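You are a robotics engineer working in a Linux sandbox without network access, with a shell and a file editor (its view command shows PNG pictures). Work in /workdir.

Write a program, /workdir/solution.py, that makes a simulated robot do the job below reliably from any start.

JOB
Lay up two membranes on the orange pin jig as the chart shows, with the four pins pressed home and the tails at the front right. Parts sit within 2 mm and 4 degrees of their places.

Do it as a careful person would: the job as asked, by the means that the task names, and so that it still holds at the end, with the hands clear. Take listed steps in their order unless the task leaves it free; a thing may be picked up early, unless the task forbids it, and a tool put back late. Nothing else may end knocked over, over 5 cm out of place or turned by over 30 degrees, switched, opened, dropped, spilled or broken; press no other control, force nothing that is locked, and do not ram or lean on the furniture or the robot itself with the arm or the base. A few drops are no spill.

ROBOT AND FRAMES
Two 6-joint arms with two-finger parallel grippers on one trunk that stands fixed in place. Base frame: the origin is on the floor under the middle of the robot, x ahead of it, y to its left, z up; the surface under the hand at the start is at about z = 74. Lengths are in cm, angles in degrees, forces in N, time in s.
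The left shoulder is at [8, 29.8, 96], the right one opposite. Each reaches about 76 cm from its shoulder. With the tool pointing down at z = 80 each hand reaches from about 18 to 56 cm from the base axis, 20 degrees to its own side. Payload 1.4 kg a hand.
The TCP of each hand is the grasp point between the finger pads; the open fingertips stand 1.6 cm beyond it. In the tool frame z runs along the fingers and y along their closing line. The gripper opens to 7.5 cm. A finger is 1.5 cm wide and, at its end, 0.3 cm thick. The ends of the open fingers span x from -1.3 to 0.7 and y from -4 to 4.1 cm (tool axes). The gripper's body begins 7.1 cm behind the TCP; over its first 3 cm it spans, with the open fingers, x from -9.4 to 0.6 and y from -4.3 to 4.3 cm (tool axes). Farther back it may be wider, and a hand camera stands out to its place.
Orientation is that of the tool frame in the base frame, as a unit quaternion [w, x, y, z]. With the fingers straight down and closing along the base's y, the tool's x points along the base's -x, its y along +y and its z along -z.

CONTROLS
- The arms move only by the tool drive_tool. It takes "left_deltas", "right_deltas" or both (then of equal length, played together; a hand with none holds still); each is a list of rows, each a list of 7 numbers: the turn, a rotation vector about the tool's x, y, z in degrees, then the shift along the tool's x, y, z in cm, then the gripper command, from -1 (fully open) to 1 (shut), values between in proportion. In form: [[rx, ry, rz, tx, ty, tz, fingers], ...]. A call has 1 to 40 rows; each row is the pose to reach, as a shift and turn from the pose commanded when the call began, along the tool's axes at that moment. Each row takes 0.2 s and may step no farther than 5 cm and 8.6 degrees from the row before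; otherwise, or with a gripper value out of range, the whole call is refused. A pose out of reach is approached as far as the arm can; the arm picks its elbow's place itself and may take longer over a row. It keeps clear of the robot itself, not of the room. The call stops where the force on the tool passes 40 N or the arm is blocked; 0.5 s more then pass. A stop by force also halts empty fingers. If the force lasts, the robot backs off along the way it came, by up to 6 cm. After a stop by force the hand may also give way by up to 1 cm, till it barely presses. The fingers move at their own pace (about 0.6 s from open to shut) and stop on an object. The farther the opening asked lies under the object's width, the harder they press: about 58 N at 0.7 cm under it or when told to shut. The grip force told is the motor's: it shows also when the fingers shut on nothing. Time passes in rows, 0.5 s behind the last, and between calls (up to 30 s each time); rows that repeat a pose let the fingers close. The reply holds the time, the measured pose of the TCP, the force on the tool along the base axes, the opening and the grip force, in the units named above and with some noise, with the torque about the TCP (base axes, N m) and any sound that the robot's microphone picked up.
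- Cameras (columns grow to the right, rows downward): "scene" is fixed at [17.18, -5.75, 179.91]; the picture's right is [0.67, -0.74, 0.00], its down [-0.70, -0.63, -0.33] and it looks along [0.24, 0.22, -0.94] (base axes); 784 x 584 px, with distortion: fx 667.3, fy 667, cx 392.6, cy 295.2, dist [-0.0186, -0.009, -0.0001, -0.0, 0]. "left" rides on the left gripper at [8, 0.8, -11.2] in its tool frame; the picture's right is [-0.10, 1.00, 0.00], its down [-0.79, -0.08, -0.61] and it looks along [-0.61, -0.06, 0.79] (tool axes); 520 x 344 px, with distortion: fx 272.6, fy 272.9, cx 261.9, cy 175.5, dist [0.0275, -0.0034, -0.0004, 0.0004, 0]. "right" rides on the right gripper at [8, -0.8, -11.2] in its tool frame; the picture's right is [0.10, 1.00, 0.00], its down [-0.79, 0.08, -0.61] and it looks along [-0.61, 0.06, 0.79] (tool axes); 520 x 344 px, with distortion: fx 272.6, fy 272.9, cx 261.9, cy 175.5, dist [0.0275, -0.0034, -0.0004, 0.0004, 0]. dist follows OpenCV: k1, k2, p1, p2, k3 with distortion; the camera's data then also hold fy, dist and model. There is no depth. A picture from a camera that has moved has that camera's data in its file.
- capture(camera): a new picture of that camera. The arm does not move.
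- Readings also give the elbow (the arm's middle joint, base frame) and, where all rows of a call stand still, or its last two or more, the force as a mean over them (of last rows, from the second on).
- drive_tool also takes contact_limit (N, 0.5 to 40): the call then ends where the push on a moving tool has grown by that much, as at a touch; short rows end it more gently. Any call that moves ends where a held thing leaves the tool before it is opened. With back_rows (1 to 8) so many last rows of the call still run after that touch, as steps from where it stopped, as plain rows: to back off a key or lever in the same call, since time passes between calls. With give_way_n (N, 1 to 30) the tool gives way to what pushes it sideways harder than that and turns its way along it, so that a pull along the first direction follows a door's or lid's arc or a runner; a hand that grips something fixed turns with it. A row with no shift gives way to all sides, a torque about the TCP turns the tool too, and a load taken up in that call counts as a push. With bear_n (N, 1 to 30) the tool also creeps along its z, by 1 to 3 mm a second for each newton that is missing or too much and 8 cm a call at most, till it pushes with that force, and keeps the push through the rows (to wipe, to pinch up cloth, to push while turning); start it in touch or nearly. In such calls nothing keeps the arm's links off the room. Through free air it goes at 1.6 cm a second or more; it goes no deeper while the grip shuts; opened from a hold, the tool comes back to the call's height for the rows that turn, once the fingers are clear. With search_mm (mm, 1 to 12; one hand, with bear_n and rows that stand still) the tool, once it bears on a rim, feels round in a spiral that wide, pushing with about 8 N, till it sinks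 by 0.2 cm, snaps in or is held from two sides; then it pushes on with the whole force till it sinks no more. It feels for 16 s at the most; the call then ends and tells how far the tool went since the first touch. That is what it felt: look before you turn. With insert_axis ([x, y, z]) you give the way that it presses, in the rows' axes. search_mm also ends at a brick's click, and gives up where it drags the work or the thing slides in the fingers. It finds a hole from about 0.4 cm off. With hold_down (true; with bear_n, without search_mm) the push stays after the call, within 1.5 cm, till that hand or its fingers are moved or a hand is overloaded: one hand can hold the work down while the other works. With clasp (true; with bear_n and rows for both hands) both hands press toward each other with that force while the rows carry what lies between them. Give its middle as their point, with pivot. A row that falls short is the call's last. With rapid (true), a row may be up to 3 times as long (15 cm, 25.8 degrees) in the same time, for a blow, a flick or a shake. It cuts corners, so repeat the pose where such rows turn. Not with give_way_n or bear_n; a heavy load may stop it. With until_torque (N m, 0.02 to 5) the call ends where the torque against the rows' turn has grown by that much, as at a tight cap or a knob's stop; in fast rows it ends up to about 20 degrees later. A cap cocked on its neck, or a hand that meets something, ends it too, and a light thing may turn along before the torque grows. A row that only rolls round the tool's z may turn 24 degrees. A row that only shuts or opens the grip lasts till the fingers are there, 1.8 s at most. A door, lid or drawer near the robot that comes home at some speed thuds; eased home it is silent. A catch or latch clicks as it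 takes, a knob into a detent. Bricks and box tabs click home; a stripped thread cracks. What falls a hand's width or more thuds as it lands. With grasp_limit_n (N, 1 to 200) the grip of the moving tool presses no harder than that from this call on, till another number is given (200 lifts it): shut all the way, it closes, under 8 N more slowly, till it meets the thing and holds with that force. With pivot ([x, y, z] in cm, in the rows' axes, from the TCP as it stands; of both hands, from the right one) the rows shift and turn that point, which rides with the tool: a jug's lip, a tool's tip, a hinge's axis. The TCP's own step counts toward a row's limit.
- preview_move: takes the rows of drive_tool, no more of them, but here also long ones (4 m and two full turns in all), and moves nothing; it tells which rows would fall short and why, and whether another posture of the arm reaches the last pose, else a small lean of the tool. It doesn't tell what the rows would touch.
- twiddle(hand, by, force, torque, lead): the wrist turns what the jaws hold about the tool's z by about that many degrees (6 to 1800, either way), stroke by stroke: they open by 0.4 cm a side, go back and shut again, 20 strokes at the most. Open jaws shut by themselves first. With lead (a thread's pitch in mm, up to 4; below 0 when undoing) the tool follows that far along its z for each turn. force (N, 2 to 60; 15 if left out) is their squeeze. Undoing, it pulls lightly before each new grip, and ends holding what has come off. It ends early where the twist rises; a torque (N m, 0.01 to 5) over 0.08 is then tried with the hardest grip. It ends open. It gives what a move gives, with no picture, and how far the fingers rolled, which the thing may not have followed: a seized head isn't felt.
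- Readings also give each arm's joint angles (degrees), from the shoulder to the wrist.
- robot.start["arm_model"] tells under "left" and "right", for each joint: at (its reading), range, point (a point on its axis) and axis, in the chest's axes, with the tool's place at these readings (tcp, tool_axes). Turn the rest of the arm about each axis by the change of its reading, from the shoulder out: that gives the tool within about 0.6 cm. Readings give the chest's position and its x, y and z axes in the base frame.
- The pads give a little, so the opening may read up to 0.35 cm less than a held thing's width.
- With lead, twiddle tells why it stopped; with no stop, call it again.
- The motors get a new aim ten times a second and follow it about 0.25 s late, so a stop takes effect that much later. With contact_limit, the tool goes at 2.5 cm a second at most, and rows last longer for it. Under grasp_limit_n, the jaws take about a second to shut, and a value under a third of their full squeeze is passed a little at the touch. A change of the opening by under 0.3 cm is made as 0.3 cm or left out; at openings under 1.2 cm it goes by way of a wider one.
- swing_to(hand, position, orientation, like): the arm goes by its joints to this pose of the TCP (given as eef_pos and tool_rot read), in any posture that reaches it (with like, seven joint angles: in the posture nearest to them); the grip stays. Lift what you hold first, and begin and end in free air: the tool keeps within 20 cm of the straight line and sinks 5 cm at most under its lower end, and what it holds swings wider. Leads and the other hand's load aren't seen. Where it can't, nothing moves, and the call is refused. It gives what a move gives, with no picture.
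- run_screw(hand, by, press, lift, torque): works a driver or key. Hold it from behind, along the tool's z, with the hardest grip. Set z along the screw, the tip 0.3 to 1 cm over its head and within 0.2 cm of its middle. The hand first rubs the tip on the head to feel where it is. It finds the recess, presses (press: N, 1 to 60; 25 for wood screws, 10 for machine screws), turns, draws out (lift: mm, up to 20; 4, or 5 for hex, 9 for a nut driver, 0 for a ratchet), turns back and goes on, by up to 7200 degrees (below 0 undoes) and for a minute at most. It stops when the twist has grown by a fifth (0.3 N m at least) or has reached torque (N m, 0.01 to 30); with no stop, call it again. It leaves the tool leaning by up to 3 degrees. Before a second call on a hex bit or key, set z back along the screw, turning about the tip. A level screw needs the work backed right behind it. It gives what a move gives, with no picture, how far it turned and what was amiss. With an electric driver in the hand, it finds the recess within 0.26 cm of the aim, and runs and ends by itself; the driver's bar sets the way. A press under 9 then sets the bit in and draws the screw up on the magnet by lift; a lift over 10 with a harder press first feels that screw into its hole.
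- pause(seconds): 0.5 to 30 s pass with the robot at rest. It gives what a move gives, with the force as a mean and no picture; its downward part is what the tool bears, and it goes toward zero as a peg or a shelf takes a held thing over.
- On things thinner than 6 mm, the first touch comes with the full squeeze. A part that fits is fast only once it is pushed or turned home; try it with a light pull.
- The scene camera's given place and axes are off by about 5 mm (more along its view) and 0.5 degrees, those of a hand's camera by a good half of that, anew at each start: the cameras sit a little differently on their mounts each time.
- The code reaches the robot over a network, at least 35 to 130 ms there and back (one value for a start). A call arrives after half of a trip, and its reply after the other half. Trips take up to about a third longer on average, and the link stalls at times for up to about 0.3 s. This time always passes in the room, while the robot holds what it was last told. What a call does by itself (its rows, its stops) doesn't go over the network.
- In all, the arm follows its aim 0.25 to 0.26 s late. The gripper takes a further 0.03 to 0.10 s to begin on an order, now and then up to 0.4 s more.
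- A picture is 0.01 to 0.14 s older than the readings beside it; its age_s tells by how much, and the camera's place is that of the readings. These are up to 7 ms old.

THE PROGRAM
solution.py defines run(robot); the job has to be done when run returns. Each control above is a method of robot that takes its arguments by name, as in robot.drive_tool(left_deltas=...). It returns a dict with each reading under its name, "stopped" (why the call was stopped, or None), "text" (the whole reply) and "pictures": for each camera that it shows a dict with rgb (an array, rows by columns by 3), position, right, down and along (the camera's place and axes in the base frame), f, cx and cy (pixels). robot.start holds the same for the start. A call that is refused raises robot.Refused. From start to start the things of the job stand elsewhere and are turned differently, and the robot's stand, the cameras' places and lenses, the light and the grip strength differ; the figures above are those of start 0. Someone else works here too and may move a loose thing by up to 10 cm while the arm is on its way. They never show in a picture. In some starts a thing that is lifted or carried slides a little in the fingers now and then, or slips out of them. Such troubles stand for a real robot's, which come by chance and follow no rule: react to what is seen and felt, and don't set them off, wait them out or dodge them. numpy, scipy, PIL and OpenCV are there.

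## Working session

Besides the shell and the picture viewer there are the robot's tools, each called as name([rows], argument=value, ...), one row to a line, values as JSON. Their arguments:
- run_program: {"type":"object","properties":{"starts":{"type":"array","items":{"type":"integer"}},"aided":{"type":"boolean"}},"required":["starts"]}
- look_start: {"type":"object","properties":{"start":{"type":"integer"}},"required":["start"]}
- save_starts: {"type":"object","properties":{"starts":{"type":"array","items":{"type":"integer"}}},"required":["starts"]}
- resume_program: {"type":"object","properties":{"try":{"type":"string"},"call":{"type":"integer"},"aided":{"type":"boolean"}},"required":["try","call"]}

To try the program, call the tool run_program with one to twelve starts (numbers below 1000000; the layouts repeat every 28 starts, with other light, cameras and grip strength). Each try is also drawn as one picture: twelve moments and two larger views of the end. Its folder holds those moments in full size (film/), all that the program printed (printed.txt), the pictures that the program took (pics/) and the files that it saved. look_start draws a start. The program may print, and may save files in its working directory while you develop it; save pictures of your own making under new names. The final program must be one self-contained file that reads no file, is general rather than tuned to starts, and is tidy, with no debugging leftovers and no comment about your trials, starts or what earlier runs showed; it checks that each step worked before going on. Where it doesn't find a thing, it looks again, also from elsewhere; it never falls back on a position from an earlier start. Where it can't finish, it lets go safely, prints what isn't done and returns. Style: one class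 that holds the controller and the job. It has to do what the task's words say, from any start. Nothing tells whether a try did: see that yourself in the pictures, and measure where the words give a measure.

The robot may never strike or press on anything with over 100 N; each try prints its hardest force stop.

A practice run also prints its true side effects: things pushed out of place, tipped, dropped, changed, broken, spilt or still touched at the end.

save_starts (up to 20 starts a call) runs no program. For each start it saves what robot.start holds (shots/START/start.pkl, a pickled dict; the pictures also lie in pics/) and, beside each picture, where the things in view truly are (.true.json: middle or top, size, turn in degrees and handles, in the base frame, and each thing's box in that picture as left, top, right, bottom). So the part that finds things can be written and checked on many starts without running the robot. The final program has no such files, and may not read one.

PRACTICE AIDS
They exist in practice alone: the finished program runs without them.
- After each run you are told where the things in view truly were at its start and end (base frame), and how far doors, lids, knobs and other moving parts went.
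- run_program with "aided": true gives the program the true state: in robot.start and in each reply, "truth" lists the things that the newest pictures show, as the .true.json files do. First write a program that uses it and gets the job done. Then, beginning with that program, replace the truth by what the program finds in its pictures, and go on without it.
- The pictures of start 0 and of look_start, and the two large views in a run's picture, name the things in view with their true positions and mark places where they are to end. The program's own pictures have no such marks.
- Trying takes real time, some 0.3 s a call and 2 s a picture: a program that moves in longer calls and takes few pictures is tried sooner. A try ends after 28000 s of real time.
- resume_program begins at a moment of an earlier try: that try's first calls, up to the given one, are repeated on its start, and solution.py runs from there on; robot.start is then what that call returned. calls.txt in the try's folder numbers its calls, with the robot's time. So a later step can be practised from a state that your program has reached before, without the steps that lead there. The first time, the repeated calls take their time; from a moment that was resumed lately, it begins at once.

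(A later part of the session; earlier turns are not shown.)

run_program(starts=[1093,1104,1105,1106,1107,1108,1109,1110,1111,1112,1113,1114], aided=true)

```text
start 1093: the program ran to its end; ended at 515 s after 363 calls; force stops 0; side effects: none; picture: runs/075_start1093/film.png
truly, at the start (base frame, cm): pin jig middle [53.5, -1.0, 74.6], turned -90.0 degrees; clear keypad film middle [38.1, 28.1, 76.0], turned -82.0 degrees; green keypad film middle [47.0, 29.4, 76.0], turned -82.0 degrees; white spacer film middle [55.7, 32.5, 76.0], turned -82.0 degrees; white spacer film middle [41.7, -27.5, 76.0], turned -99.0 degrees; clear keypad film middle [50.3, -30.9, 76.0], turned -99.0 degrees; green keypad film middle [59.1, -32.4, 76.0], turned -99.0 degrees; register pin middle [37.2, 6.4, 75.7], turned -95.0 degrees; register pin middle [37.0, 3.0, 75.7], turned -95.0 degrees; register pin middle [36.7, -0.4, 75.7], turned -95.0 degrees; register pin middle [36.4, -3.8, 75.7], turned -95.0 degrees; pin block middle [36.8, 1.3, 74.6], turned -95.0 degrees; film rest middle [46.8, 31.3, 75.0], turned -82.0 degrees; film rest middle [50.6, -29.0, 75.0], turned -99.0 degrees
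truly, at the end (base frame, cm): pin jig middle [54.9, -0.6, 74.6], turned -88.0 degrees; clear keypad film middle [59.2, -1.2, 75.4], turned -88.0 degrees; green keypad film middle [59.1, -1.2, 75.2], turned -88.0 degrees; white spacer film middle [59.1, 0.7, 75.3], turned -88.0 degrees; white spacer film middle [50.7, 0.5, 75.3], turned -88.0 degrees; clear keypad film middle [50.8, -1.5, 75.4], turned -88.0 degrees; green keypad film middle [50.7, -1.4, 75.2], turned -88.0 degrees; register pin middle [60.1, 8.6, 75.7], turned -107.0 degrees; register pin middle [51.8, 8.4, 75.7], turned -105.0 degrees; register pin middle [52.3, -7.4, 75.7], turned -66.0 degrees; register pin middle [60.7, -7.1, 75.7], turned -67.0 degrees; film rest middle [44.3, 31.2, 75.0], turned -82.0 degrees; film rest middle [48.0, -29.1, 75.0], turned -99.0 degrees; door middle [-15.0, 67.2, 99.9], turned to 0.0 degrees (shut 0.0, open 100.0)
truly, parts that move: door lever turns from 0 (shut) to 40 (open) degrees: -0 at the start, -0 to -0 on the way, -0 at the end; door turns from 0 (shut) to 100 (open) degrees: 0 at the start, 0 to 0 on the way, 0 at the end

start 1104: the program ran to its end; ended at 365 s after 281 calls; force stops 0; side effects: none; picture: runs/075_start1104/film.png
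truly, at the start (base frame, cm): pin jig middle [48.5, 4.0, 74.6], turned -90.0 degrees; clear keypad film middle [32.8, 30.9, 76.0], turned -91.0 degrees; green keypad film middle [41.8, 30.8, 76.0], turned -91.0 degrees; white spacer film middle [50.8, 32.6, 76.0], turned -91.0 degrees; white spacer film middle [34.7, -25.1, 76.0], turned -100.0 degrees; clear keypad film middle [43.3, -28.5, 76.0], turned -100.0 degrees; green keypad film middle [52.1, -30.1, 76.0], turned -100.0 degrees; register pin middle [31.5, 7.1, 75.7], turned -94.0 degrees; register pin middle [31.3, 3.7, 75.7], turned -94.0 degrees; register pin middle [31.1, 0.3, 75.7], turned -94.0 degrees; register pin middle [30.9, -3.1, 75.7], turned -94.0 degrees; pin block middle [31.2, 2.0, 74.6], turned -94.0 degrees; film rest middle [43.6, -26.7, 75.0], turned -100.0 degrees; film rest middle [41.8, 32.7, 75.0], turned -91.0 degrees; lay-up chart middle [71.3, 14.8, 87.3], turned -87.0 degrees
truly, at the end (base frame, cm): pin jig middle [49.9, 3.0, 74.6], turned -90.0 degrees; clear keypad film middle [54.1, 2.3, 75.4], turned -90.0 degrees; green keypad film middle [54.1, 2.3, 75.2], turned -90.0 degrees; white spacer film middle [54.0, 4.2, 75.3], turned -90.0 degrees; white spacer film middle [45.7, 4.2, 75.3], turned -90.0 degrees; clear keypad film middle [45.7, 2.3, 75.4], turned -90.0 degrees; green keypad film middle [45.7, 2.3, 75.2], turned -90.0 degrees; register pin middle [55.3, 12.1, 75.7], turned -87.0 degrees; register pin middle [55.4, -3.7, 75.7], turned -81.0 degrees; register pin middle [46.9, 12.1, 75.7], turned -113.0 degrees; register pin middle [47.0, -3.7, 75.7], turned -64.0 degrees; film rest middle [41.8, 32.7, 75.0], turned -91.0 degrees; film rest middle [43.6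, -26.7, 75.0], turned -100.0 degrees

start 1105: the program ran to its end; ended at 423 s after 298 calls; force stops 0; side effects: none; picture: runs/075_start1105/film.png
truly, at the start (base frame, cm): pin jig middle [48.5, 4.0, 74.6], turned -90.0 degrees; clear keypad film middle [39.0, 32.7, 76.0], turned -75.0 degrees; green keypad film middle [47.7, 35.0, 76.0], turned -75.0 degrees; white spacer film middle [55.9, 39.2, 76.0], turned -75.0 degrees; white spacer film middle [35.2, -30.6, 76.0], turned -71.0 degrees; clear keypad film middle [44.4, -29.5, 76.0], turned -71.0 degrees; green keypad film middle [52.9, -26.6, 76.0], turned -71.0 degrees; register pin middle [32.8, 11.4, 75.7], turned -82.0 degrees; register pin middle [33.3, 8.1, 75.7], turned -82.0 degrees; register pin middle [33.8, 4.7, 75.7], turned -82.0 degrees; register pin middle [34.2, 1.4, 75.7], turned -82.0 degrees; pin block middle [33.5, 6.4, 74.6], turned -82.0 degrees; film rest middle [43.7, -27.7, 75.0], turned -71.0 degrees; film rest middle [47.2, 36.9, 75.0], turned -75.0 degrees
truly, at the end (base frame, cm): pin jig middle [48.5, 4.0, 74.6], turned -90.0 degrees; clear keypad film middle [52.8, 3.3, 75.4], turned -90.0 degrees; green keypad film middle [52.8, 3.3, 75.2], turned -90.0 degrees; white spacer film middle [52.7, 5.2, 75.3], turned -90.0 degrees; white spacer film middle [44.4, 5.2, 75.3], turned -90.0 degrees; clear keypad film middle [44.4, 3.4, 75.4], turned -90.0 degrees; green keypad film middle [44.4, 3.3, 75.2], turned -90.0 degrees; register pin middle [45.6, 13.1, 75.7], turned -116.0 degrees; register pin middle [54.0, 13.1, 75.7], turned -109.0 degrees; register pin middle [45.7, -2.7, 75.7], turned -53.0 degrees; register pin middle [54.0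, -2.7, 75.7], turned -71.0 degrees; door lever middle [8.9, 72.2, 102.1], turned to -0.0 degrees (shut 0.0, open 40.0); film rest middle [47.2, 36.9, 75.0], turned -75.0 degrees; film rest middle [43.7, -27.7, 75.0], turned -71.0 degrees
truly, parts that move: door lever turns from 0 (shut) to 40 (open) degrees: -0 at the start, -0 to -0 on the way, -0 at the end

start 1106: the program ran to its end; ended at 389 s after 282 calls; force stops 0; side effects: none; picture: runs/075_start1106/film.png
truly, at the start (base frame, cm): pin jig middle [43.5, 19.0, 74.6], turned -90.0 degrees; clear keypad film middle [35.3, 51.2, 76.0], turned -123.0 degrees; green keypad film middle [42.9, 46.3, 76.0], turned -123.0 degrees; white spacer film middle [51.5, 43.0, 76.0], turned -123.0 degrees; white spacer film middle [35.7, -6.4, 76.0], turned -102.0 degrees; clear keypad film middle [44.1, -10.1, 76.0], turned -102.0 degrees; green keypad film middle [52.9, -11.9, 76.0], turned -102.0 degrees; register pin middle [30.8, 29.1, 75.7], turned -98.0 degrees; register pin middle [30.3, 25.8, 75.7], turned -98.0 degrees; register pin middle [29.8, 22.4, 75.7], turned -98.0 degrees; register pin middle [29.3, 19.0, 75.7], turned -98.0 degrees; pin block middle [30.0, 24.1, 74.6], turned -98.0 degrees; film rest middle [44.5, -8.2, 75.0], turned -102.0 degrees; film rest middle [43.9, 47.9, 75.0], turned -123.0 degrees; lay-up chart middle [71.6, 22.1, 87.3], turned -89.0 degrees
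truly, at the end (base frame, cm): pin jig middle [43.5, 19.0, 74.6], turned -90.0 degrees; clear keypad film middle [47.7, 18.2, 75.4], turned -90.0 degrees; green keypad film middle [47.7, 18.2, 75.2], turned -90.0 degrees; white spacer film middle [47.8, 20.1, 75.3], turned -90.0 degrees; white spacer film middle [39.3, 20.2, 75.3], turned -90.0 degrees; clear keypad film middle [39.3, 18.2, 75.4], turned -90.0 degrees; green keypad film middle [39.4, 18.3, 75.2], turned -90.0 degrees; register pin middle [49.0, 28.1, 75.7], turned -100.0 degrees; register pin middle [49.0, 12.3, 75.7], turned -95.0 degrees; register pin middle [40.6, 28.1, 75.7], turned -71.0 degrees; register pin middle [40.6, 12.3, 75.7], turned -84.0 degrees; film rest middle [43.9, 47.9, 75.0], turned -123.0 degrees; pin block middle [30.0, 24.2, 74.6], turned -98.0 degrees; digital scale middle [59.8, -65.0, 96.9], turned -90.0 degrees

start 1107: the program ran to its end; ended at 383 s after 300 calls; force stops 0; side effects: none; picture: runs/075_start1107/film.png
truly, at the start (base frame, cm): pin jig middle [48.5, 4.0, 74.6], turned -90.0 degrees; clear keypad film middle [44.9, 32.7, 76.0], turned -85.0 degrees; green keypad film middle [53.9, 33.5, 76.0], turned -85.0 degrees; white spacer film middle [62.7, 36.1, 76.0], turned -85.0 degrees; white spacer film middle [39.5, -27.3, 76.0], turned -71.0 degrees; clear keypad film middle [48.7, -26.3, 76.0], turned -71.0 degrees; green keypad film middle [57.2, -23.4, 76.0], turned -71.0 degrees; register pin middle [33.3, 0.5, 75.7], turned -101.0 degrees; register pin middle [32.7, -2.8, 75.7], turned -101.0 degrees; register pin middle [32.0, -6.2, 75.7], turned -101.0 degrees; register pin middle [31.4, -9.5, 75.7], turned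 -101.0 degrees; film rest middle [53.7, 35.4, 75.0], turned -85.0 degrees; film rest middle [48.1, -24.5, 75.0], turned -71.0 degrees
truly, at the end (base frame, cm): pin jig middle [48.6, 3.9, 74.6], turned -90.0 degrees; clear keypad film middle [52.8, 3.2, 75.4], turned -90.0 degrees; green keypad film middle [52.8, 3.2, 75.2], turned -90.0 degrees; white spacer film middle [52.8, 5.1, 75.3], turned -90.0 degrees; white spacer film middle [44.4, 5.1, 75.3], turned -90.0 degrees; clear keypad film middle [44.4, 3.2, 75.4], turned -90.0 degrees; green keypad film middle [44.4, 3.2, 75.2], turned -90.0 degrees; register pin middle [54.1, 13.0, 75.7], turned -100.0 degrees; register pin middle [54.1, -2.8, 75.7], turned -102.0 degrees; register pin middle [45.7, 13.0, 75.7], turned -116.0 degrees; register pin middle [45.7, -2.8, 75.7], turned -66.0 degrees; film rest middle [49.4, 34.8, 75.0], turned -85.0 degrees; film rest middle [48.1, -24.5, 75.0], turned -71.0 degrees

start 1108: the program ran to its end; ended at 199 s after 133 calls; force stops 0; side effects: none; picture: runs/075_start1108/film.png
truly, at the start (base frame, cm): pin jig middle [38.5, 9.0, 74.6], turned -90.0 degrees; clear keypad film middle [21.9, 37.2, 76.0], turned -96.0 degrees; green keypad film middle [30.9, 36.2, 76.0], turned -96.0 degrees; white spacer film middle [40.0, 37.2, 76.0], turned -96.0 degrees; white spacer film middle [24.1, -20.8, 76.0], turned -71.0 degrees; clear keypad film middle [33.2, -19.7, 76.0], turned -71.0 degrees; green keypad film middle [41.7, -16.8, 76.0], turned -71.0 degrees; register pin middle [22.2, 14.7, 75.7], turned -85.0 degrees; register pin middle [22.5, 11.3, 75.7], turned -85.0 degrees; register pin middle [22.8, 7.9, 75.7], turned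 -85.0 degrees; register pin middle [23.1, 4.5, 75.7], turned -85.0 degrees; film rest middle [32.6, -17.9, 75.0], turned -71.0 degrees; film rest middle [31.1, 38.1, 75.0], turned -96.0 degrees; pin block middle [22.7, 9.6, 74.6], turned -85.0 degrees; lay-up chart middle [60.8, 15.3, 87.3], turned -90.0 degrees
truly, at the end (base frame, cm): pin jig middle [35.3, 10.1, 74.6], turned -93.0 degrees; clear keypad film middle [21.9, 37.2, 76.0], turned -96.0 degrees; green keypad film middle [30.9, 36.2, 76.0], turned -96.0 degrees; white spacer film middle [40.0, 37.2, 76.0], turned -96.0 degrees; white spacer film middle [24.1, -20.8, 76.0], turned -71.0 degrees; clear keypad film middle [33.2, -19.7, 76.0], turned -71.0 degrees; green keypad film middle [41.7, -16.8, 76.0], turned -71.0 degrees; register pin middle [22.2, 14.7, 75.7], turned -85.0 degrees; register pin middle [35.0, 5.7, 76.7], turned -65.0 degrees; register pin middle [22.8, 7.9, 75.7], turned -85.0 degrees; register pin middle [41.2, 19.0, 75.7], turned -35.0 degrees; film rest middle [31.1, 38.1, 75.0], turned -96.0 degrees; film rest middle [32.6, -17.9, 75.0], turned -71.0 degrees; door lever middle [-1.1, 77.2, 102.1], turned to -0.0 degrees (shut 0.0, open 40.0); pin block middle [22.7, 9.6, 74.6], turned -85.0 degrees; digital scale middle [54.8, -75.0, 96.9], turned -90.0 degrees
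truly, parts that move: door lever turns from 0 (shut) to 40 (open) degrees: -0 at the start, -0 to -0 on the way, -0 at the end
Stopped: a pin is out of reach
Not done: pins to press home: 3; green films to lay: 2; white films to lay: 2; clear films to lay: 2

start 1109: the program ran to its end; ended at 375 s after 290 calls; force stops 0; side effects: none; picture: runs/075_start1109/film.png
truly, at the start (base frame, cm): pin jig middle [48.5, 4.0, 74.6], turned -90.0 degrees; clear keypad film middle [39.3, 31.9, 76.0], turned -86.0 degrees; green keypad film middle [48.2, 32.5, 76.0], turned -86.0 degrees; white spacer film middle [57.1, 35.1, 76.0], turned -86.0 degrees; white spacer film middle [32.7, -19.5, 76.0], turned -91.0 degrees; clear keypad film middle [41.6, -21.5, 76.0], turned -91.0 degrees; green keypad film middle [50.6, -21.6, 76.0], turned -91.0 degrees; register pin middle [31.5, 10.7, 75.7], turned -87.0 degrees; register pin middle [31.7, 7.3, 75.7], turned -87.0 degrees; register pin middle [31.9, 3.9, 75.7], turned -87.0 degrees; register pin middle [32.1, 0.5, 75.7], turned -87.0 degrees; pin block middle [31.8, 5.6, 74.6], turned -87.0 degrees; film rest middle [41.7, -19.6, 75.0], turned -91.0 degrees; film rest middle [48.1, 34.4, 75.0], turned -86.0 degrees; lay-up chart middle [75.2, 1.5, 87.3], turned -87.0 degrees
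truly, at the end (base frame, cm): pin jig middle [48.5, 4.0, 74.6], turned -90.0 degrees; clear keypad film middle [52.7, 3.2, 75.4], turned -90.0 degrees; green keypad film middle [52.8, 3.2, 75.2], turned -90.0 degrees; white spacer film middle [44.3, 5.1, 75.3], turned -90.0 degrees; white spacer film middle [52.8, 5.2, 75.3], turned -90.0 degrees; clear keypad film middle [44.4, 3.3, 75.4], turned -90.0 degrees; green keypad film middle [44.4, 3.3, 75.2], turned -90.0 degrees; register pin middle [45.6, 13.1, 75.7], turned -102.0 degrees; register pin middle [54.0, 13.1, 75.7], turned -109.0 degrees; register pin middle [45.6, -2.7, 75.7], turned -63.0 degrees; register pin middle [54.0, -2.8, 75.7], turned -80.0 degrees; film rest middle [48.1, 34.4, 75.0], turned -86.0 degrees; film rest middle [41.7, -19.6, 75.0], turned -91.0 degrees
truly, parts that move: door lever turns from 0 (shut) to 40 (open) degrees: -0 at the start, -0 to -0 on the way, -0 at the end

start 1110: the program ran to its end; ended at 363 s after 276 calls; force stops 0; side effects: none; picture: runs/075_start1110/film.png
truly, at the start (base frame, cm): pin jig middle [43.5, 14.0, 74.6], turned -90.0 degrees; clear keypad film middle [34.4, 41.6, 76.0], turned -74.0 degrees; green keypad film middle [43.1, 44.0, 76.0], turned -74.0 degrees; white spacer film middle [51.2, 48.3, 76.0], turned -74.0 degrees; white spacer film middle [37.2, -11.0, 76.0], turned -102.0 degrees; clear keypad film middle [45.6, -14.8, 76.0], turned -102.0 degrees; green keypad film middle [54.4, -16.8, 76.0], turned -102.0 degrees; register pin middle [30.4, 18.9, 75.7], turned -102.0 degrees; register pin middle [29.7, 15.6, 75.7], turned -102.0 degrees; register pin middle [29.0, 12.2, 75.7], turned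 -102.0 degrees; register pin middle [28.3, 8.9, 75.7], turned -102.0 degrees; pin block middle [29.4, 13.9, 74.6], turned -102.0 degrees; film rest middle [42.5, 45.9, 75.0], turned -74.0 degrees; film rest middle [46.0, -13.0, 75.0], turned -102.0 degrees; lay-up chart middle [70.5, 21.7, 87.3], turned -90.0 degrees; digital scale middle [59.8, -70.0, 96.9], turned -90.0 degrees
truly, at the end (base frame, cm): pin jig middle [43.5, 14.0, 74.6], turned -90.0 degrees; clear keypad film middle [47.7, 13.2, 75.4], turned -90.0 degrees; green keypad film middle [47.7, 13.3, 75.2], turned -90.0 degrees; white spacer film middle [39.3, 15.1, 75.3], turned -90.0 degrees; white spacer film middle [47.7, 15.1, 75.3], turned -90.0 degrees; clear keypad film middle [39.2, 13.3, 75.4], turned -90.0 degrees; green keypad film middle [39.3, 13.3, 75.2], turned -90.0 degrees; register pin middle [49.0, 23.0, 75.7], turned -101.0 degrees; register pin middle [49.0, 7.2, 75.7], turned -78.0 degrees; register pin middle [40.6, 23.1, 75.7], turned -57.0 degrees; register pin middle [40.6, 7.3, 75.7], turned -75.0 degrees; film rest middle [42.5, 45.9, 75.0], turned -74.0 degrees; digital scale tare button middle [51.2, -75.5, 97.9], slid to -0.0 (shut 0.0, open 0.2); pin block middle [29.2, 13.8, 74.6], turned -102.0 degrees; digital scale middle [59.8, -70.0, 96.9], turned -90.0 degrees
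truly, parts that move: digital scale tare button slides from 0 (shut) to 2 (open) mm: -0 at the start, -0 to -0 on the way, -0 at the end

start 1111: the program ran to its end; ended at 387 s after 329 calls; force stops 0; side effects: none; picture: runs/075_start1111/film.png
truly, at the start (base frame, cm): pin jig middle [48.5, 9.0, 74.6], turned -90.0 degrees; clear keypad film middle [41.1, 38.2, 76.0], turned -80.0 degrees; green keypad film middle [49.9, 39.8, 76.0], turned -80.0 degrees; white spacer film middle [58.5, 43.3, 76.0], turned -80.0 degrees; white spacer film middle [41.1, -21.7, 76.0], turned -91.0 degrees; clear keypad film middle [50.1, -23.7, 76.0], turned -91.0 degrees; green keypad film middle [59.1, -23.8, 76.0], turned -91.0 degrees; register pin middle [32.5, 18.6, 75.7], turned -84.0 degrees; register pin middle [32.9, 15.3, 75.7], turned -84.0 degrees; register pin middle [33.3, 11.9, 75.7], turned -84.0 degrees; register pin middle [33.6, 8.5, 75.7], turned -84.0 degrees; pin block middle [33.1, 13.6, 74.6], turned -84.0 degrees; film rest middle [49.6, 41.7, 75.0], turned -80.0 degrees; film rest middle [50.1, -21.8, 75.0], turned -91.0 degrees; lay-up chart middle [75.9, 9.2, 87.3], turned -92.0 degrees
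truly, at the end (base frame, cm): pin jig middle [48.5, 9.0, 74.6], turned -90.0 degrees; clear keypad film middle [52.7, 8.3, 75.4], turned -90.0 degrees; green keypad film middle [52.6, 8.3, 75.2], turned -90.0 degrees; white spacer film middle [52.7, 10.2, 75.3], turned -90.0 degrees; white spacer film middle [44.3, 10.2, 75.3], turned -90.0 degrees; clear keypad film middle [44.3, 8.3, 75.4], turned -90.0 degrees; green keypad film middle [44.3, 8.2, 75.2], turned -90.0 degrees; register pin middle [54.0, 18.1, 75.7], turned -105.0 degrees; register pin middle [54.0, 2.3, 75.7], turned -116.0 degrees; register pin middle [45.6, 18.1, 75.7], turned -97.0 degrees; register pin middle [45.6, 2.3, 75.7], turned -128.0 degrees; film rest middle [47.5, 41.2, 75.0], turned -80.0 degrees; pin block middle [33.1, 13.7, 74.6], turned -84.0 degrees; film rest middle [47.3, -22.3, 75.0], turned -91.0 degrees
truly, parts that move: door lever turns from 0 (shut) to 40 (open) degrees: -0 at the start, -0 to -0 on the way, -0 at the end

start 1112: the program ran to its end; ended at 354 s after 273 calls; force stops 0; side effects: none; picture: runs/075_start1112/film.png
truly, at the start (base frame, cm): pin jig middle [46.9, 6.0, 74.6], turned -76.0 degrees; clear keypad film middle [35.6, 36.1, 76.0], turned -100.0 degrees; green keypad film middle [44.5, 34.6, 76.0], turned -100.0 degrees; white spacer film middle [53.7, 34.9, 76.0], turned -100.0 degrees; white spacer film middle [35.6, -26.2, 76.0], turned -76.0 degrees; clear keypad film middle [44.8, -25.9, 76.0], turned -76.0 degrees; green keypad film middle [53.5, -23.7, 76.0], turned -76.0 degrees; register pin middle [30.1, 16.9, 75.7], turned -104.0 degrees; register pin middle [29.2, 13.6, 75.7], turned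 -104.0 degrees; register pin middle [28.4, 10.3, 75.7], turned -104.0 degrees; register pin middle [27.6, 7.0, 75.7], turned -104.0 degrees; pin block middle [28.8, 11.9, 74.6], turned -104.0 degrees; film rest middle [44.8, 36.4, 75.0], turned -100.0 degrees; film rest middle [44.4, -24.0, 75.0], turned -76.0 degrees
truly, at the end (base frame, cm): pin jig middle [47.3, 5.8, 74.6], turned -76.0 degrees; clear keypad film middle [51.5, 6.1, 75.4], turned -76.0 degrees; green keypad film middle [51.5, 6.1, 75.2], turned -76.0 degrees; white spacer film middle [51.0, 7.9, 75.3], turned -76.0 degrees; white spacer film middle [42.9, 5.9, 75.3], turned -76.0 degrees; clear keypad film middle [43.4, 4.1, 75.4], turned -76.0 degrees; green keypad film middle [43.4, 4.1, 75.2], turned -76.0 degrees; register pin middle [50.4, 15.9, 75.7], turned -93.0 degrees; register pin middle [42.3, 13.9, 75.7], turned -75.0 degrees; register pin middle [54.2, 0.6, 75.7], turned -79.0 degrees; register pin middle [46.0, -1.4, 75.7], turned -78.0 degrees; film rest middle [44.8, 36.4, 75.0], turned -100.0 degrees; door lever middle [3.9, 72.2, 102.1], turned to -0.0 degrees (shut 0.0, open 40.0); film rest middle [44.4, -24.0, 75.0], turned -76.0 degrees; pin block middle [28.6, 11.7, 74.6], turned -104.0 degrees
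truly, parts that move: door lever turns from 0 (shut) to 40 (open) degrees: -0 at the start, -0 to -0 on the way, -0 at the end

start 1113: the program ran to its end; ended at 466 s after 360 calls; force stops 0; side effects: none; picture: runs/075_start1113/film.png
truly, at the start (base frame, cm): pin jig middle [53.5, 19.0, 74.6], turned -90.0 degrees; clear keypad film middle [44.0, 47.8, 76.0], turned -73.0 degrees; green keypad film middle [52.6, 50.4, 76.0], turned -73.0 degrees; white spacer film middle [60.7, 54.8, 76.0], turned -73.0 degrees; white spacer film middle [48.7, -11.5, 76.0], turned -94.0 degrees; clear keypad film middle [57.5, -14.1, 76.0], turned -94.0 degrees; green keypad film middle [66.5, -14.8, 76.0], turned -94.0 degrees; register pin middle [38.1, 15.4, 75.7], turned -86.0 degrees; register pin middle [38.3, 12.0, 75.7], turned -86.0 degrees; register pin middle [38.5, 8.6, 75.7], turned -86.0 degrees; register pin middle [38.8, 5.2, 75.7], turned -86.0 degrees; film rest middle [52.0, 52.2, 75.0], turned -73.0 degrees
truly, at the end (base frame, cm): pin jig middle [51.6, 16.2, 74.6], turned -88.0 degrees; clear keypad film middle [55.8, 15.6, 75.4], turned -88.0 degrees; green keypad film middle [55.7, 15.6, 75.2], turned -88.0 degrees; white spacer film middle [55.8, 17.5, 75.3], turned -88.0 degrees; white spacer film middle [47.3, 17.2, 75.3], turned -88.0 degrees; clear keypad film middle [47.4, 15.4, 75.4], turned -88.0 degrees; green keypad film middle [47.4, 15.4, 75.2], turned -88.0 degrees; register pin middle [57.2, 9.6, 75.7], turned -109.0 degrees; register pin middle [56.8, 25.4, 75.7], turned -89.0 degrees; register pin middle [48.4, 25.2, 75.7], turned -82.0 degrees; register pin middle [48.8, 9.4, 75.7], turned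 -99.0 degrees; film rest middle [49.8, 50.9, 75.0], turned -73.0 degrees; door lever middle [13.9, 87.2, 102.1], turned to -0.0 degrees (shut 0.0, open 40.0); pin block middle [38.4, 10.4, 74.6], turned -87.0 degrees
truly, parts that move: door lever turns from 0 (shut) to 40 (open) degrees: -0 at the start, -0 to -0 on the way, -0 at the end

start 1114: the program ran to its end; ended at 430 s after 324 calls; force stops 0; side effects: none; picture: runs/075_start1114/film.png
truly, at the start (base frame, cm): pin jig middle [48.5, 4.0, 74.6], turned -90.0 degrees; clear keypad film middle [41.3, 36.0, 76.0], turned -114.0 degrees; green keypad film middle [49.5, 32.3, 76.0], turned -114.0 degrees; white spacer film middle [58.5, 30.4, 76.0], turned -114.0 degrees; white spacer film middle [40.1, -22.3, 76.0], turned -121.0 degrees; clear keypad film middle [46.8, -28.5, 76.0], turned -121.0 degrees; green keypad film middle [54.6, -33.1, 76.0], turned -121.0 degrees; register pin middle [31.6, 5.0, 75.7], turned -73.0 degrees; register pin middle [32.6, 1.7, 75.7], turned -73.0 degrees; register pin middle [33.7, -1.5, 75.7], turned -73.0 degrees; register pin middle [34.7, -4.8, 75.7], turned -73.0 degrees; pin block middle [33.1, 0.1, 74.6], turned -73.0 degrees; film rest middle [47.8, -26.8, 75.0], turned -121.0 degrees; film rest middle [50.3, 34.1, 75.0], turned -114.0 degrees
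truly, at the end (base frame, cm): pin jig middle [49.1, 0.7, 74.6], turned -92.0 degrees; clear keypad film middle [44.9, 0.2, 75.4], turned -92.0 degrees; green keypad film middle [53.4, -0.1, 75.2], turned -92.0 degrees; white spacer film middle [45.0, 2.0, 75.3], turned -92.0 degrees; white spacer film middle [53.4, 1.8, 75.3], turned -92.0 degrees; clear keypad film middle [53.3, -0.1, 75.4], turned -91.0 degrees; green keypad film middle [44.9, 0.1, 75.2], turned -91.0 degrees; register pin middle [54.9, 9.6, 75.7], turned -108.0 degrees; register pin middle [46.5, 9.9, 75.7], turned -108.0 degrees; register pin middle [46.0, -5.9, 75.7], turned -53.0 degrees; register pin middle [54.4, -6.2, 75.7], turned -72.0 degrees; film rest middle [50.3, 34.1, 75.0], turned -114.0 degrees; film rest middle [47.8, -26.8, 75.0], turned -121.0 degrees
truly, parts that move: door lever turns from 0 (shut) to 40 (open) degrees: -0 at the start, -0 to -0 on the way, -0 at the end
```

```bash
cd /workdir && python3 chk.py 75 && cat runs/075_start1108/out.txt | cut -c1-220 | tail -120
```

```text
075_start1093 361 cpu 129 pecks 6 plans 8 holes 38 132:ease-rest 238:ease-rest 326:slipped-clear 359:notlaid
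075_start1104 279 cpu 53 pecks 5 plans 6 holes 28 
075_start1105 296 cpu 96 pecks 4 plans 7 holes 28 156:slipped-green
075_start1106 280 cpu 100 pecks 4 plans 6 holes 23 
075_start1107 298 cpu 58 pecks 5 plans 6 holes 25 196:ease-rest 208:ease-rest
075_start1108 130 cpu 58 pecks 1 plans 0 holes 0 59:slipped-pin 64:examine-pin 68:examine-pin 72:oor 73:oor 74:oor 75:oor 78:oor 79:oor 80:oor 81:oor 82:examine-pin 84:oor 85:oor 86:oor 87:oor 89:oor 90:oor 91:oor 92:oor 93:examine-fallen 93:lying 93:lying 94:oor 95:oor 96:oor 97:oor 99:oor 100:oor 101:examine-pin
075_start1109 288 cpu 64 pecks 5 plans 6 holes 30 
075_start1110 274 cpu 81 pecks 4 plans 6 holes 22 
075_start1111 327 cpu 64 pecks 8 plans 6 holes 32 163:ease-rest 223:ease-rest
075_start1112 271 cpu 78 pecks 6 plans 6 holes 24 
075_start1113 358 cpu 74 pecks 9 plans 6 holes 25 139:ease-rest 179:ease-rest 194:ease-rest 205:ease-jig
075_start1114 322 cpu 92 pecks 4 plans 7 holes 24 268:ease-jig
10 survey block (np.float64(1.0), np.float64(1.0), array([22.22, 11.12, 76.02]), -83.04602710556847)
12 survey clear (np.float64(0.4), np.float64(0.77), array([53.17, 12.22, 75.68]), -88.42909341995951)
15 survey clear (np.float64(0.99), np.float64(0.67), array([22.39, 38.78, 75.95]), -97.58482374451096)
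18 measure right jig fit 1.00 n 425 [1. 1. 1. 0.] tilt 3.1 d [-0.58 -1.45 -0.44] moved [ 0.  0. -0.] 0.0 at [37.64  8.67 75.2 ] -89
21 measure left jig fit 1.00 n 394 [1. 1. 1. 0.] tilt 1.0 d [-1.02 -0.11  0.05] moved [ 0. -0.  0.] 0.0 at [37.64  8.67 75.2 ] -89
21 pin plan 0 block left 10 5.1 0.7
23 measure left block fit 0.93 n 68 [1.   0.58 0.   0.  ] tilt 0.3 d [-0.    0.   -0.23] moved [ 1.94 -0.9   0.  ] -1.2 at [21.56  9.09 75.2 ] -84
25 measure left block fit 0.92 n 61 [1.   0.58 0.   0.  ] tilt 0.6 d [0.   0.   0.12] moved [ 0.05 -0.08  0.  ] -0.1 at [21.48  9.03 75.2 ] -84
27 measure left block fit 0.83 n 50 [0.98 0.31 0.   0.  ] tilt 0.3 d [0. 0. 0.] moved [-0.05 -0.05  0.  ] 0.1 at [21.43  9.07 75.2 ] -84
27 approached 2 0.02 0.04 [-0.35  0.01  0.27] False [1.0, 0.8, 2.1]
29 measure left block fit 0.90 n 56 [1.   0.33 0.   0.  ] tilt 0.1 d [ 0.  0. -0.] moved [-0.01  0.06  0.  ] -0.1 at [21.49  9.08 75.2 ] -84
29 pin [0.31 0.02 3.05] [-0.17  0.   -0.98] 0.65
31 hangs ('0.97', np.int64(63), array([-0.01, -0.07,  0.04])) [-0.04 -0.01  2.26]
34 measure left jig fit 1.00 n 272 [0.98 1.   1.   0.  ] tilt 1.0 d [0.   0.   0.17] moved [-0.02 -0.    0.  ] -0.2 at [37.64  8.68 75.2 ] -90
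36 measure left jig fit 1.00 n 243 [1.   1.   0.98 0.  ] tilt 0.1 d [ 0.    0.   -0.03] moved [-0.  0.  0.] -0.0 at [37.64  8.68 75.2 ] -90
38 measure left jig fit 1.00 n 239 [1.   1.   0.97 0.  ] tilt 0.1 d [0.   0.   0.02] moved [0.   0.03 0.  ] 0.1 at [37.67  8.68 75.2 ] -90
40 measure left jig fit 1.00 n 237 [1.   1.   0.97 0.  ] tilt 0.1 d [-0.    0.   -0.03] moved [-0.05  0.05  0.  ] 0.1 at [37.72  8.74 75.2 ] -89
40 over bush [0. 0.] [0.04 0.01 0.24]
42 measure left jig fit 0.99 n 238 [1.   0.99 0.97 0.  ] tilt 0.1 d [0.   0.   0.04] moved [-0.06  0.01  0.  ] -0.1 at [37.73  8.79 75.2 ] -90
42 pecked [-0.03 -0.14 -0.25] [-5.0, 1.4, 3.3]
   # 43 drive_tool ['the left tool went since the first touch: [0.01, 0.0, -0.63]', 'heard: snap', 'stopped in row 10 (left hand): it sank and bears again, or is held from two sides; the commanded pose is now the measure
44 measure left jig fit 0.97 n 224 [1.   0.99 0.85 0.  ] tilt 0.1 d [-0.    0.    0.01] moved [ 0.07 -0.04  0.  ] 0.1 at [37.69  8.72 75.2 ] -90
44 pressed True [-0.03 -0.14 -1.01]
46 pin plan 1 block left 10 -1.7 0.8
49 measure left block fit 0.98 n 100 [1.   0.92 0.   0.  ] tilt 1.1 d [ 0.    0.   -0.31] moved [0.05 0.23 0.  ] 0.1 at [21.73  9.06 75.2 ] -84
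51 measure left block fit 0.95 n 81 [1.   0.83 0.   0.  ] tilt 0.7 d [-0.    0.    0.17] moved [ 0.03 -0.14  0.  ] 0.1 at [21.59  9.01 75.2 ] -84
53 measure left block fit 0.85 n 63 [1.   0.54 0.   0.  ] tilt 0.2 d [0.   0.   0.02] moved [ 0.04 -0.09  0.  ] -0.3 at [21.5   8.96 75.2 ] -84
53 approached 2 0.01 0.09 [-0.04  0.11  0.19] False [0.2, 0.5, 2.1]
55 measure left block fit 0.92 n 61 [1.   0.38 0.   0.  ] tilt 0.5 d [ 0.    0.   -0.01] moved [-0.02  0.01  0.  ] 0.2 at [21.51  8.97 75.2 ] -84
55 pin [ 0.26 -0.03  3.02] [-0.16 -0.   -0.99] 0.64
57 hangs ('0.99', np.int64(78), array([0.07, 0.01, 0.11])) [0.03 0.05 2.39]
   # 59 drive_tool ['stopped in row 8 (left hand): the held thing left the tool; the commanded pose is now the measured one']
59 slipped pin 0.0 [42.69  2.26 82.11]
62 measure left jig fit 0.91 n 188 [1.  0.8 1.  0. ] tilt 0.6 d [ 0.   -0.   -0.03] moved [ 0.36 -0.12  0.  ] -0.3 at [37.57  8.36 75.2 ] -90
64 measure left jig fit 1.00 n 231 [1.   1.   0.98 0.  ] tilt 0.4 d [ 0.   -0.   -0.01] moved [-0.47  0.02  0.  ] 0.4 at [37.59  8.83 75.2 ] -89
64 examine pin [ 0.13 -0.26] [37.49  4.25 75.2 ] -0
66 measure left jig fit 0.92 n 207 [1.   0.85 1.   0.  ] tilt 0.5 d [0.   0.   0.04] moved [ 0.49 -0.04  0.  ] -0.1 at [37.55  8.33 75.2 ] -90
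68 measure left jig fit 1.00 n 196 [1. 1. 1. 0.] tilt 0.4 d [ 0.    0.   -0.07] moved [-0.35  0.12  0.  ] 0.1 at [37.66  8.69 75.2 ] -89
68 examine pin [ 0.2 -0.2] [40.57  0.54 75.2 ] 0
70 measure left jig fit 1.00 n 346 [1. 1. 1. 0.] tilt 1.2 d [ 0.    0.   -0.06] moved [-0.17 -0.41  0.  ] 0.1 at [37.25  8.85 75.2 ] -89
70 stray [16.16 -5.96 74.  ] 0.51
   # 72 drive_tool ["right hand out of reach, approached as far as the arm can: row 7 (row 7: the arm would meet the robot's body; short by 2.0 cm and 3.0 degrees)"]
   # 73 drive_tool ["right hand out of reach, approached as far as the arm can: row 1 (row 1: the arm would meet the robot's body; short by 3.0 cm and 5.0 degrees)"]
   # 74 drive_tool ["right hand out of reach, approached as far as the arm can: row 1 (row 1: the arm would meet the robot's body; short by 3.2 cm and 5.0 degrees)"]
   # 75 drive_tool ["right hand out of reach, approached as far as the arm can: row 1 (row 1: the arm would meet the robot's body; short by 3.3 cm and 5.0 degrees)"]
76 measure right block fit 0.99 n 121 [0.99 1.   0.   0.  ] tilt 2.5 d [ 0.    0.   -0.58] moved [ 0.61 -0.16  0.  ] 0.1 at [21.42  8.35 75.2 ] -84
   # 78 drive_tool ["right hand out of reach, approached as far as the arm can: row 8 (row 8: the arm would meet the robot's body; short by 0.9 cm and 4.0 degrees)"]
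   # 79 drive_tool ["right hand out of reach, approached as far as the arm can: row 1 (row 1: the arm would meet the robot's body; short by 1.2 cm and 6.0 degrees)"]
   # 80 drive_tool ["right hand out of reach, approached as far as the arm can: row 1 (row 1: the arm would meet the robot's body; short by 1.2 cm and 6.0 degrees)"]
   # 81 drive_tool ["right hand out of reach, approached as far as the arm can: row 1 (row 1: the arm would meet the robot's body; short by 1.3 cm and 6.0 degrees)"]
82 measure right jig fit 0.98 n 100 [1.   0.96 1.   0.  ] tilt 2.4 d [ 0.  -0.   0.7] moved [-0.2  -0.14  0.  ] -0.5 at [37.1   9.05 75.2 ] -90
82 examine pin [-0.11 -0.19] [15.62 -8.36 74.  ] -0
82 stray [16.16 -1.59 74.  ] 0.44
   # 84 drive_tool ["right hand out of reach, approached as far as the arm can: row 2 (row 2: the arm would meet the robot's body; short by 1.6 cm and 5.0 degrees)"]
   # 85 drive_tool ["right hand out of reach, approached as far as the arm can: row 1 (row 1: the arm would meet the robot's body; short by 1.4 cm and 5.0 degrees)"]
   # 86 drive_tool ["right hand out of reach, approached as far as the arm can: row 1 (row 1: the arm would meet the robot's body; short by 1.4 cm and 5.0 degrees)"]
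   # 87 drive_tool ["right hand out of reach, approached as far as the arm can: row 1 (row 1: the arm would meet the robot's body; short by 1.4 cm and 5.0 degrees)"]
88 measure right jig fit 0.98 n 180 [1.   0.97 1.   0.  ] tilt 0.4 d [0. 0. 0.] moved [0.05 0.08 0.  ] 0.2 at [37.18  9.   75.2 ] -90
   # 89 drive_tool ["right hand out of reach, approached as far as the arm can: row 1 (row 1: the arm would meet the robot's body; short by 1.9 cm and 5.0 degrees)"]
   # 90 drive_tool ["right hand out of reach, approached as far as the arm can: row 1 (row 1: the arm would meet the robot's body; short by 1.9 cm and 5.0 degrees)"]
   # 91 drive_tool ["right hand out of reach, approached as far as the arm can: row 1 (row 1: the arm would meet the robot's body; short by 1.9 cm and 5.0 degrees)"]
   # 92 drive_tool ["right hand out of reach, approached as far as the arm can: row 1 (row 1: the arm would meet the robot's body; short by 1.9 cm and 5.0 degrees)"]
93 measure right jig fit 0.98 n 179 [1.   0.97 0.94 0.  ] tilt 0.1 d [ 0.  0. -0.] moved [-0.    0.01  0.  ] -0.0 at [37.19  9.   75.2 ] -90
93 examine fallen [0.25 0.29] [15.29 -6.14 74.  ] 92
93 lying left inf [-0.  -0.9  1.6] tilt 0 [38.48 10.21 76.8 ] 0
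93 lying left inf [-0.  -0.9  1.6] tilt 0 [38.48 10.21 76.8 ] 0
   # 94 drive_tool ["right hand out of reach, approached as far as the arm can: row 1 (row 1: the arm would meet the robot's body; short by 0.7 cm and 6.0 degrees)"]
   # 95 drive_tool ["right hand out of reach, approached as far as the arm can: row 1 (row 1: the arm would meet the robot's body; short by 0.7 cm and 6.0 degrees)"]
   # 96 drive_tool ["right hand out of reach, approached as far as the arm can: row 1 (row 1: the arm would meet the robot's body; short by 0.8 cm and 6.0 degrees)"]
   # 97 drive_tool ["right hand out of reach, approached as far as the arm can: row 1 (row 1: the arm would meet the robot's body; short by 0.8 cm and 6.0 degrees)"]
98 measure right jig fit 1.00 n 186 [1. 1. 1. 0.] tilt 0.2 d [0.   0.   0.09] moved [0.02 0.01 0.  ] 0.0 at [37.2   8.99 75.2 ] -90
   # 99 drive_tool ["right hand out of reach, approached as far as the arm can: row 1 (row 1: the arm would meet the robot's body; short by 2.7 cm and 2.0 degrees)"]
   # 100 drive_tool ["right hand out of reach, approached as far as the arm can: row 1 (row 1: the arm would meet the robot's body; short by 2.8 cm and 2.0 degrees)"]
101 measure right jig fit 0.99 n 184 [1.   0.99 1.   0.  ] tilt 0.0 d [ 0.  0. -0.] moved [-0.02  0.01  0.  ] -0.0 at [37.21  9.01 75.2 ] -90
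101 examine pin [0.23 0.22] [ 15.67 -10.45  74.  ] -0
   # 102 drive_tool ["right hand out of reach, approached as far as the arm can: row 1 (row 1: the arm would meet the robot's body; short by 2.7 cm and 4.0 degrees)"]
   # 103 drive_tool ["right hand out of reach, approached as far as the arm can: row 1 (row 1: the arm would meet the robot's body; short by 2.9 cm and 4.0 degrees)"]
104 measure right jig fit 0.98 n 183 [1.   0.97 1.   0.  ] tilt 0.1 d [-0.    0.   -0.08] moved [ 0.01 -0.    0.  ] -0.0 at [37.21  9.   75.2 ] -90
   # 105 drive_tool ["right hand out of reach, approached as far as the arm can: row 1 (row 1: the arm would meet the robot's body; short by 0.9 cm and 6.0 degrees)"]
   # 106 drive_tool ["right hand out of reach, approached as far as the arm can: row 1 (row 1: the arm would meet the robot's body; short by 0.9 cm and 6.0 degrees)"]
   # 107 drive_tool ["right hand out of reach, approached as far as the arm can: row 1 (row 1: the arm would meet the robot's body; short by 0.9 cm and 6.0 degrees)"]
   # 108 drive_tool ["right hand out of reach, approached as far as the arm can: row 1 (row 1: the arm would meet the robot's body; short by 0.9 cm and 6.0 degrees)"]
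109 measure right jig fit 0.98 n 183 [1.   0.97 1.   0.  ] tilt 0.1 d [0.  0.  0.1] moved [-0.02  0.    0.  ] 0.0 at [37.21  9.02 75.2 ] -90
109 examine pin [ 0.25 -0.15] [15.62 -6.14 74.  ] 0
109 ease jig [-3.72  2.15]
109 haul [-3.72  2.15] -0
109 stroke jig right [11.11 10.7   0.85] [-5.02  1.74] 2.3
112 measure right jig fit 0.99 n 397 [1.   1.   0.99 0.  ] tilt 1.4 d [ 0.    0.   -0.14] moved [0.67 0.8  0.  ] -0.1 at [38.02  8.36 75.2 ] -90
114 measure right jig fit 0.94 n 307 [1.   0.91 0.96 0.  ] tilt 0.0 d [ 0.   -0.    0.02] moved [-0.01 -0.04  0.  ] 0.1 at [37.98  8.37 75.2 ] -90
116 measure right jig fit 0.93 n 245 [1.   0.89 1.   0.  ] tilt 0.2 d [ 0.    0.   -0.05] moved [-0.07 -0.03  0.  ] -0.1 at [37.95  8.44 75.2 ] -90
116 approached 2 0.09 0.08 [-0.33 -0.32 -0.08] False [-1.9, -0.1, 1.4]
117   force [8.5, 2.6, 0.4]
119 measure right jig fit 0.98 n 298 [1.   0.96 1.   0.  ] tilt 0.3 d [ 0.    0.   -0.13] moved [-0.97 -1.67  0.  ] -3.8 at [36.27  9.4  75.2 ] -94
119 pull [-1.68  0.96  0.  ] -3.8
119 haul [-2.79  1.77] 4
119 stroke jig right [ 0.57 10.13  0.69] [-4.01  1.6 ] 2.0
123 measure right jig fit 0.96 n 138 [1.  1.  0.8 0. ] tilt 0.9 d [ 0.    0.   -0.46] moved [-0.02 -0.05  0.  ] -0.1 at [36.23  9.42 75.2 ] -94
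125 measure right jig fit 0.95 n 176 [1.  1.  0.7 0. ] tilt 0.2 d [-0.    0.    0.07] moved [-0.05 -0.03  0.  ] 0.1 at [36.2   9.47 75.2 ] -94
127 measure right jig fit 0.95 n 190 [1.   0.98 0.7  0.  ] tilt 0.1 d [ 0.  0. -0.] moved [-0.06 -0.03  0.  ] -0.1 at [36.17  9.53 75.2 ] -94
127 approached 2 -0.06 0.05 [ 0.29 -0.24  0.09] False [0.0, -0.8, 3.5]
128   force [2.2, -3.4, 0.7]
130 measure right jig fit 0.98 n 184 [1.   1.   0.87 0.  ] tilt 0.4 d [ 0.    0.   -0.18] moved [-0.25 -1.55  0.  ] 1.1 at [34.64  9.88 75.2 ] -93
130 pull [-1.53  0.35  0.  ] 1.1
130 haul [-1.15  1.29] 3
Stopped: a pin is out of reach
Traceback (most recent call last):
  File "solution.py", line 1913, in run
    step()
    ~~~~^^
  File "solution.py", line 1891, in work
    self.set_pin(index)
    ~~~~~~~~~~~~^^^^^^^
  File "solution.py", line 1655, in set_pin
    elif self.bring_pin(index):
         ~~~~~~~~~~~~~~^^^^^^^
  File "solution.py", line 1629, in bring_pin
    raise RuntimeError("a pin is out of reach")
RuntimeError: a pin is out of reach
Not done: pins to press home: 3; green films to lay: 2; white films to lay: 2; clear films to lay: 2
cpu 58
```

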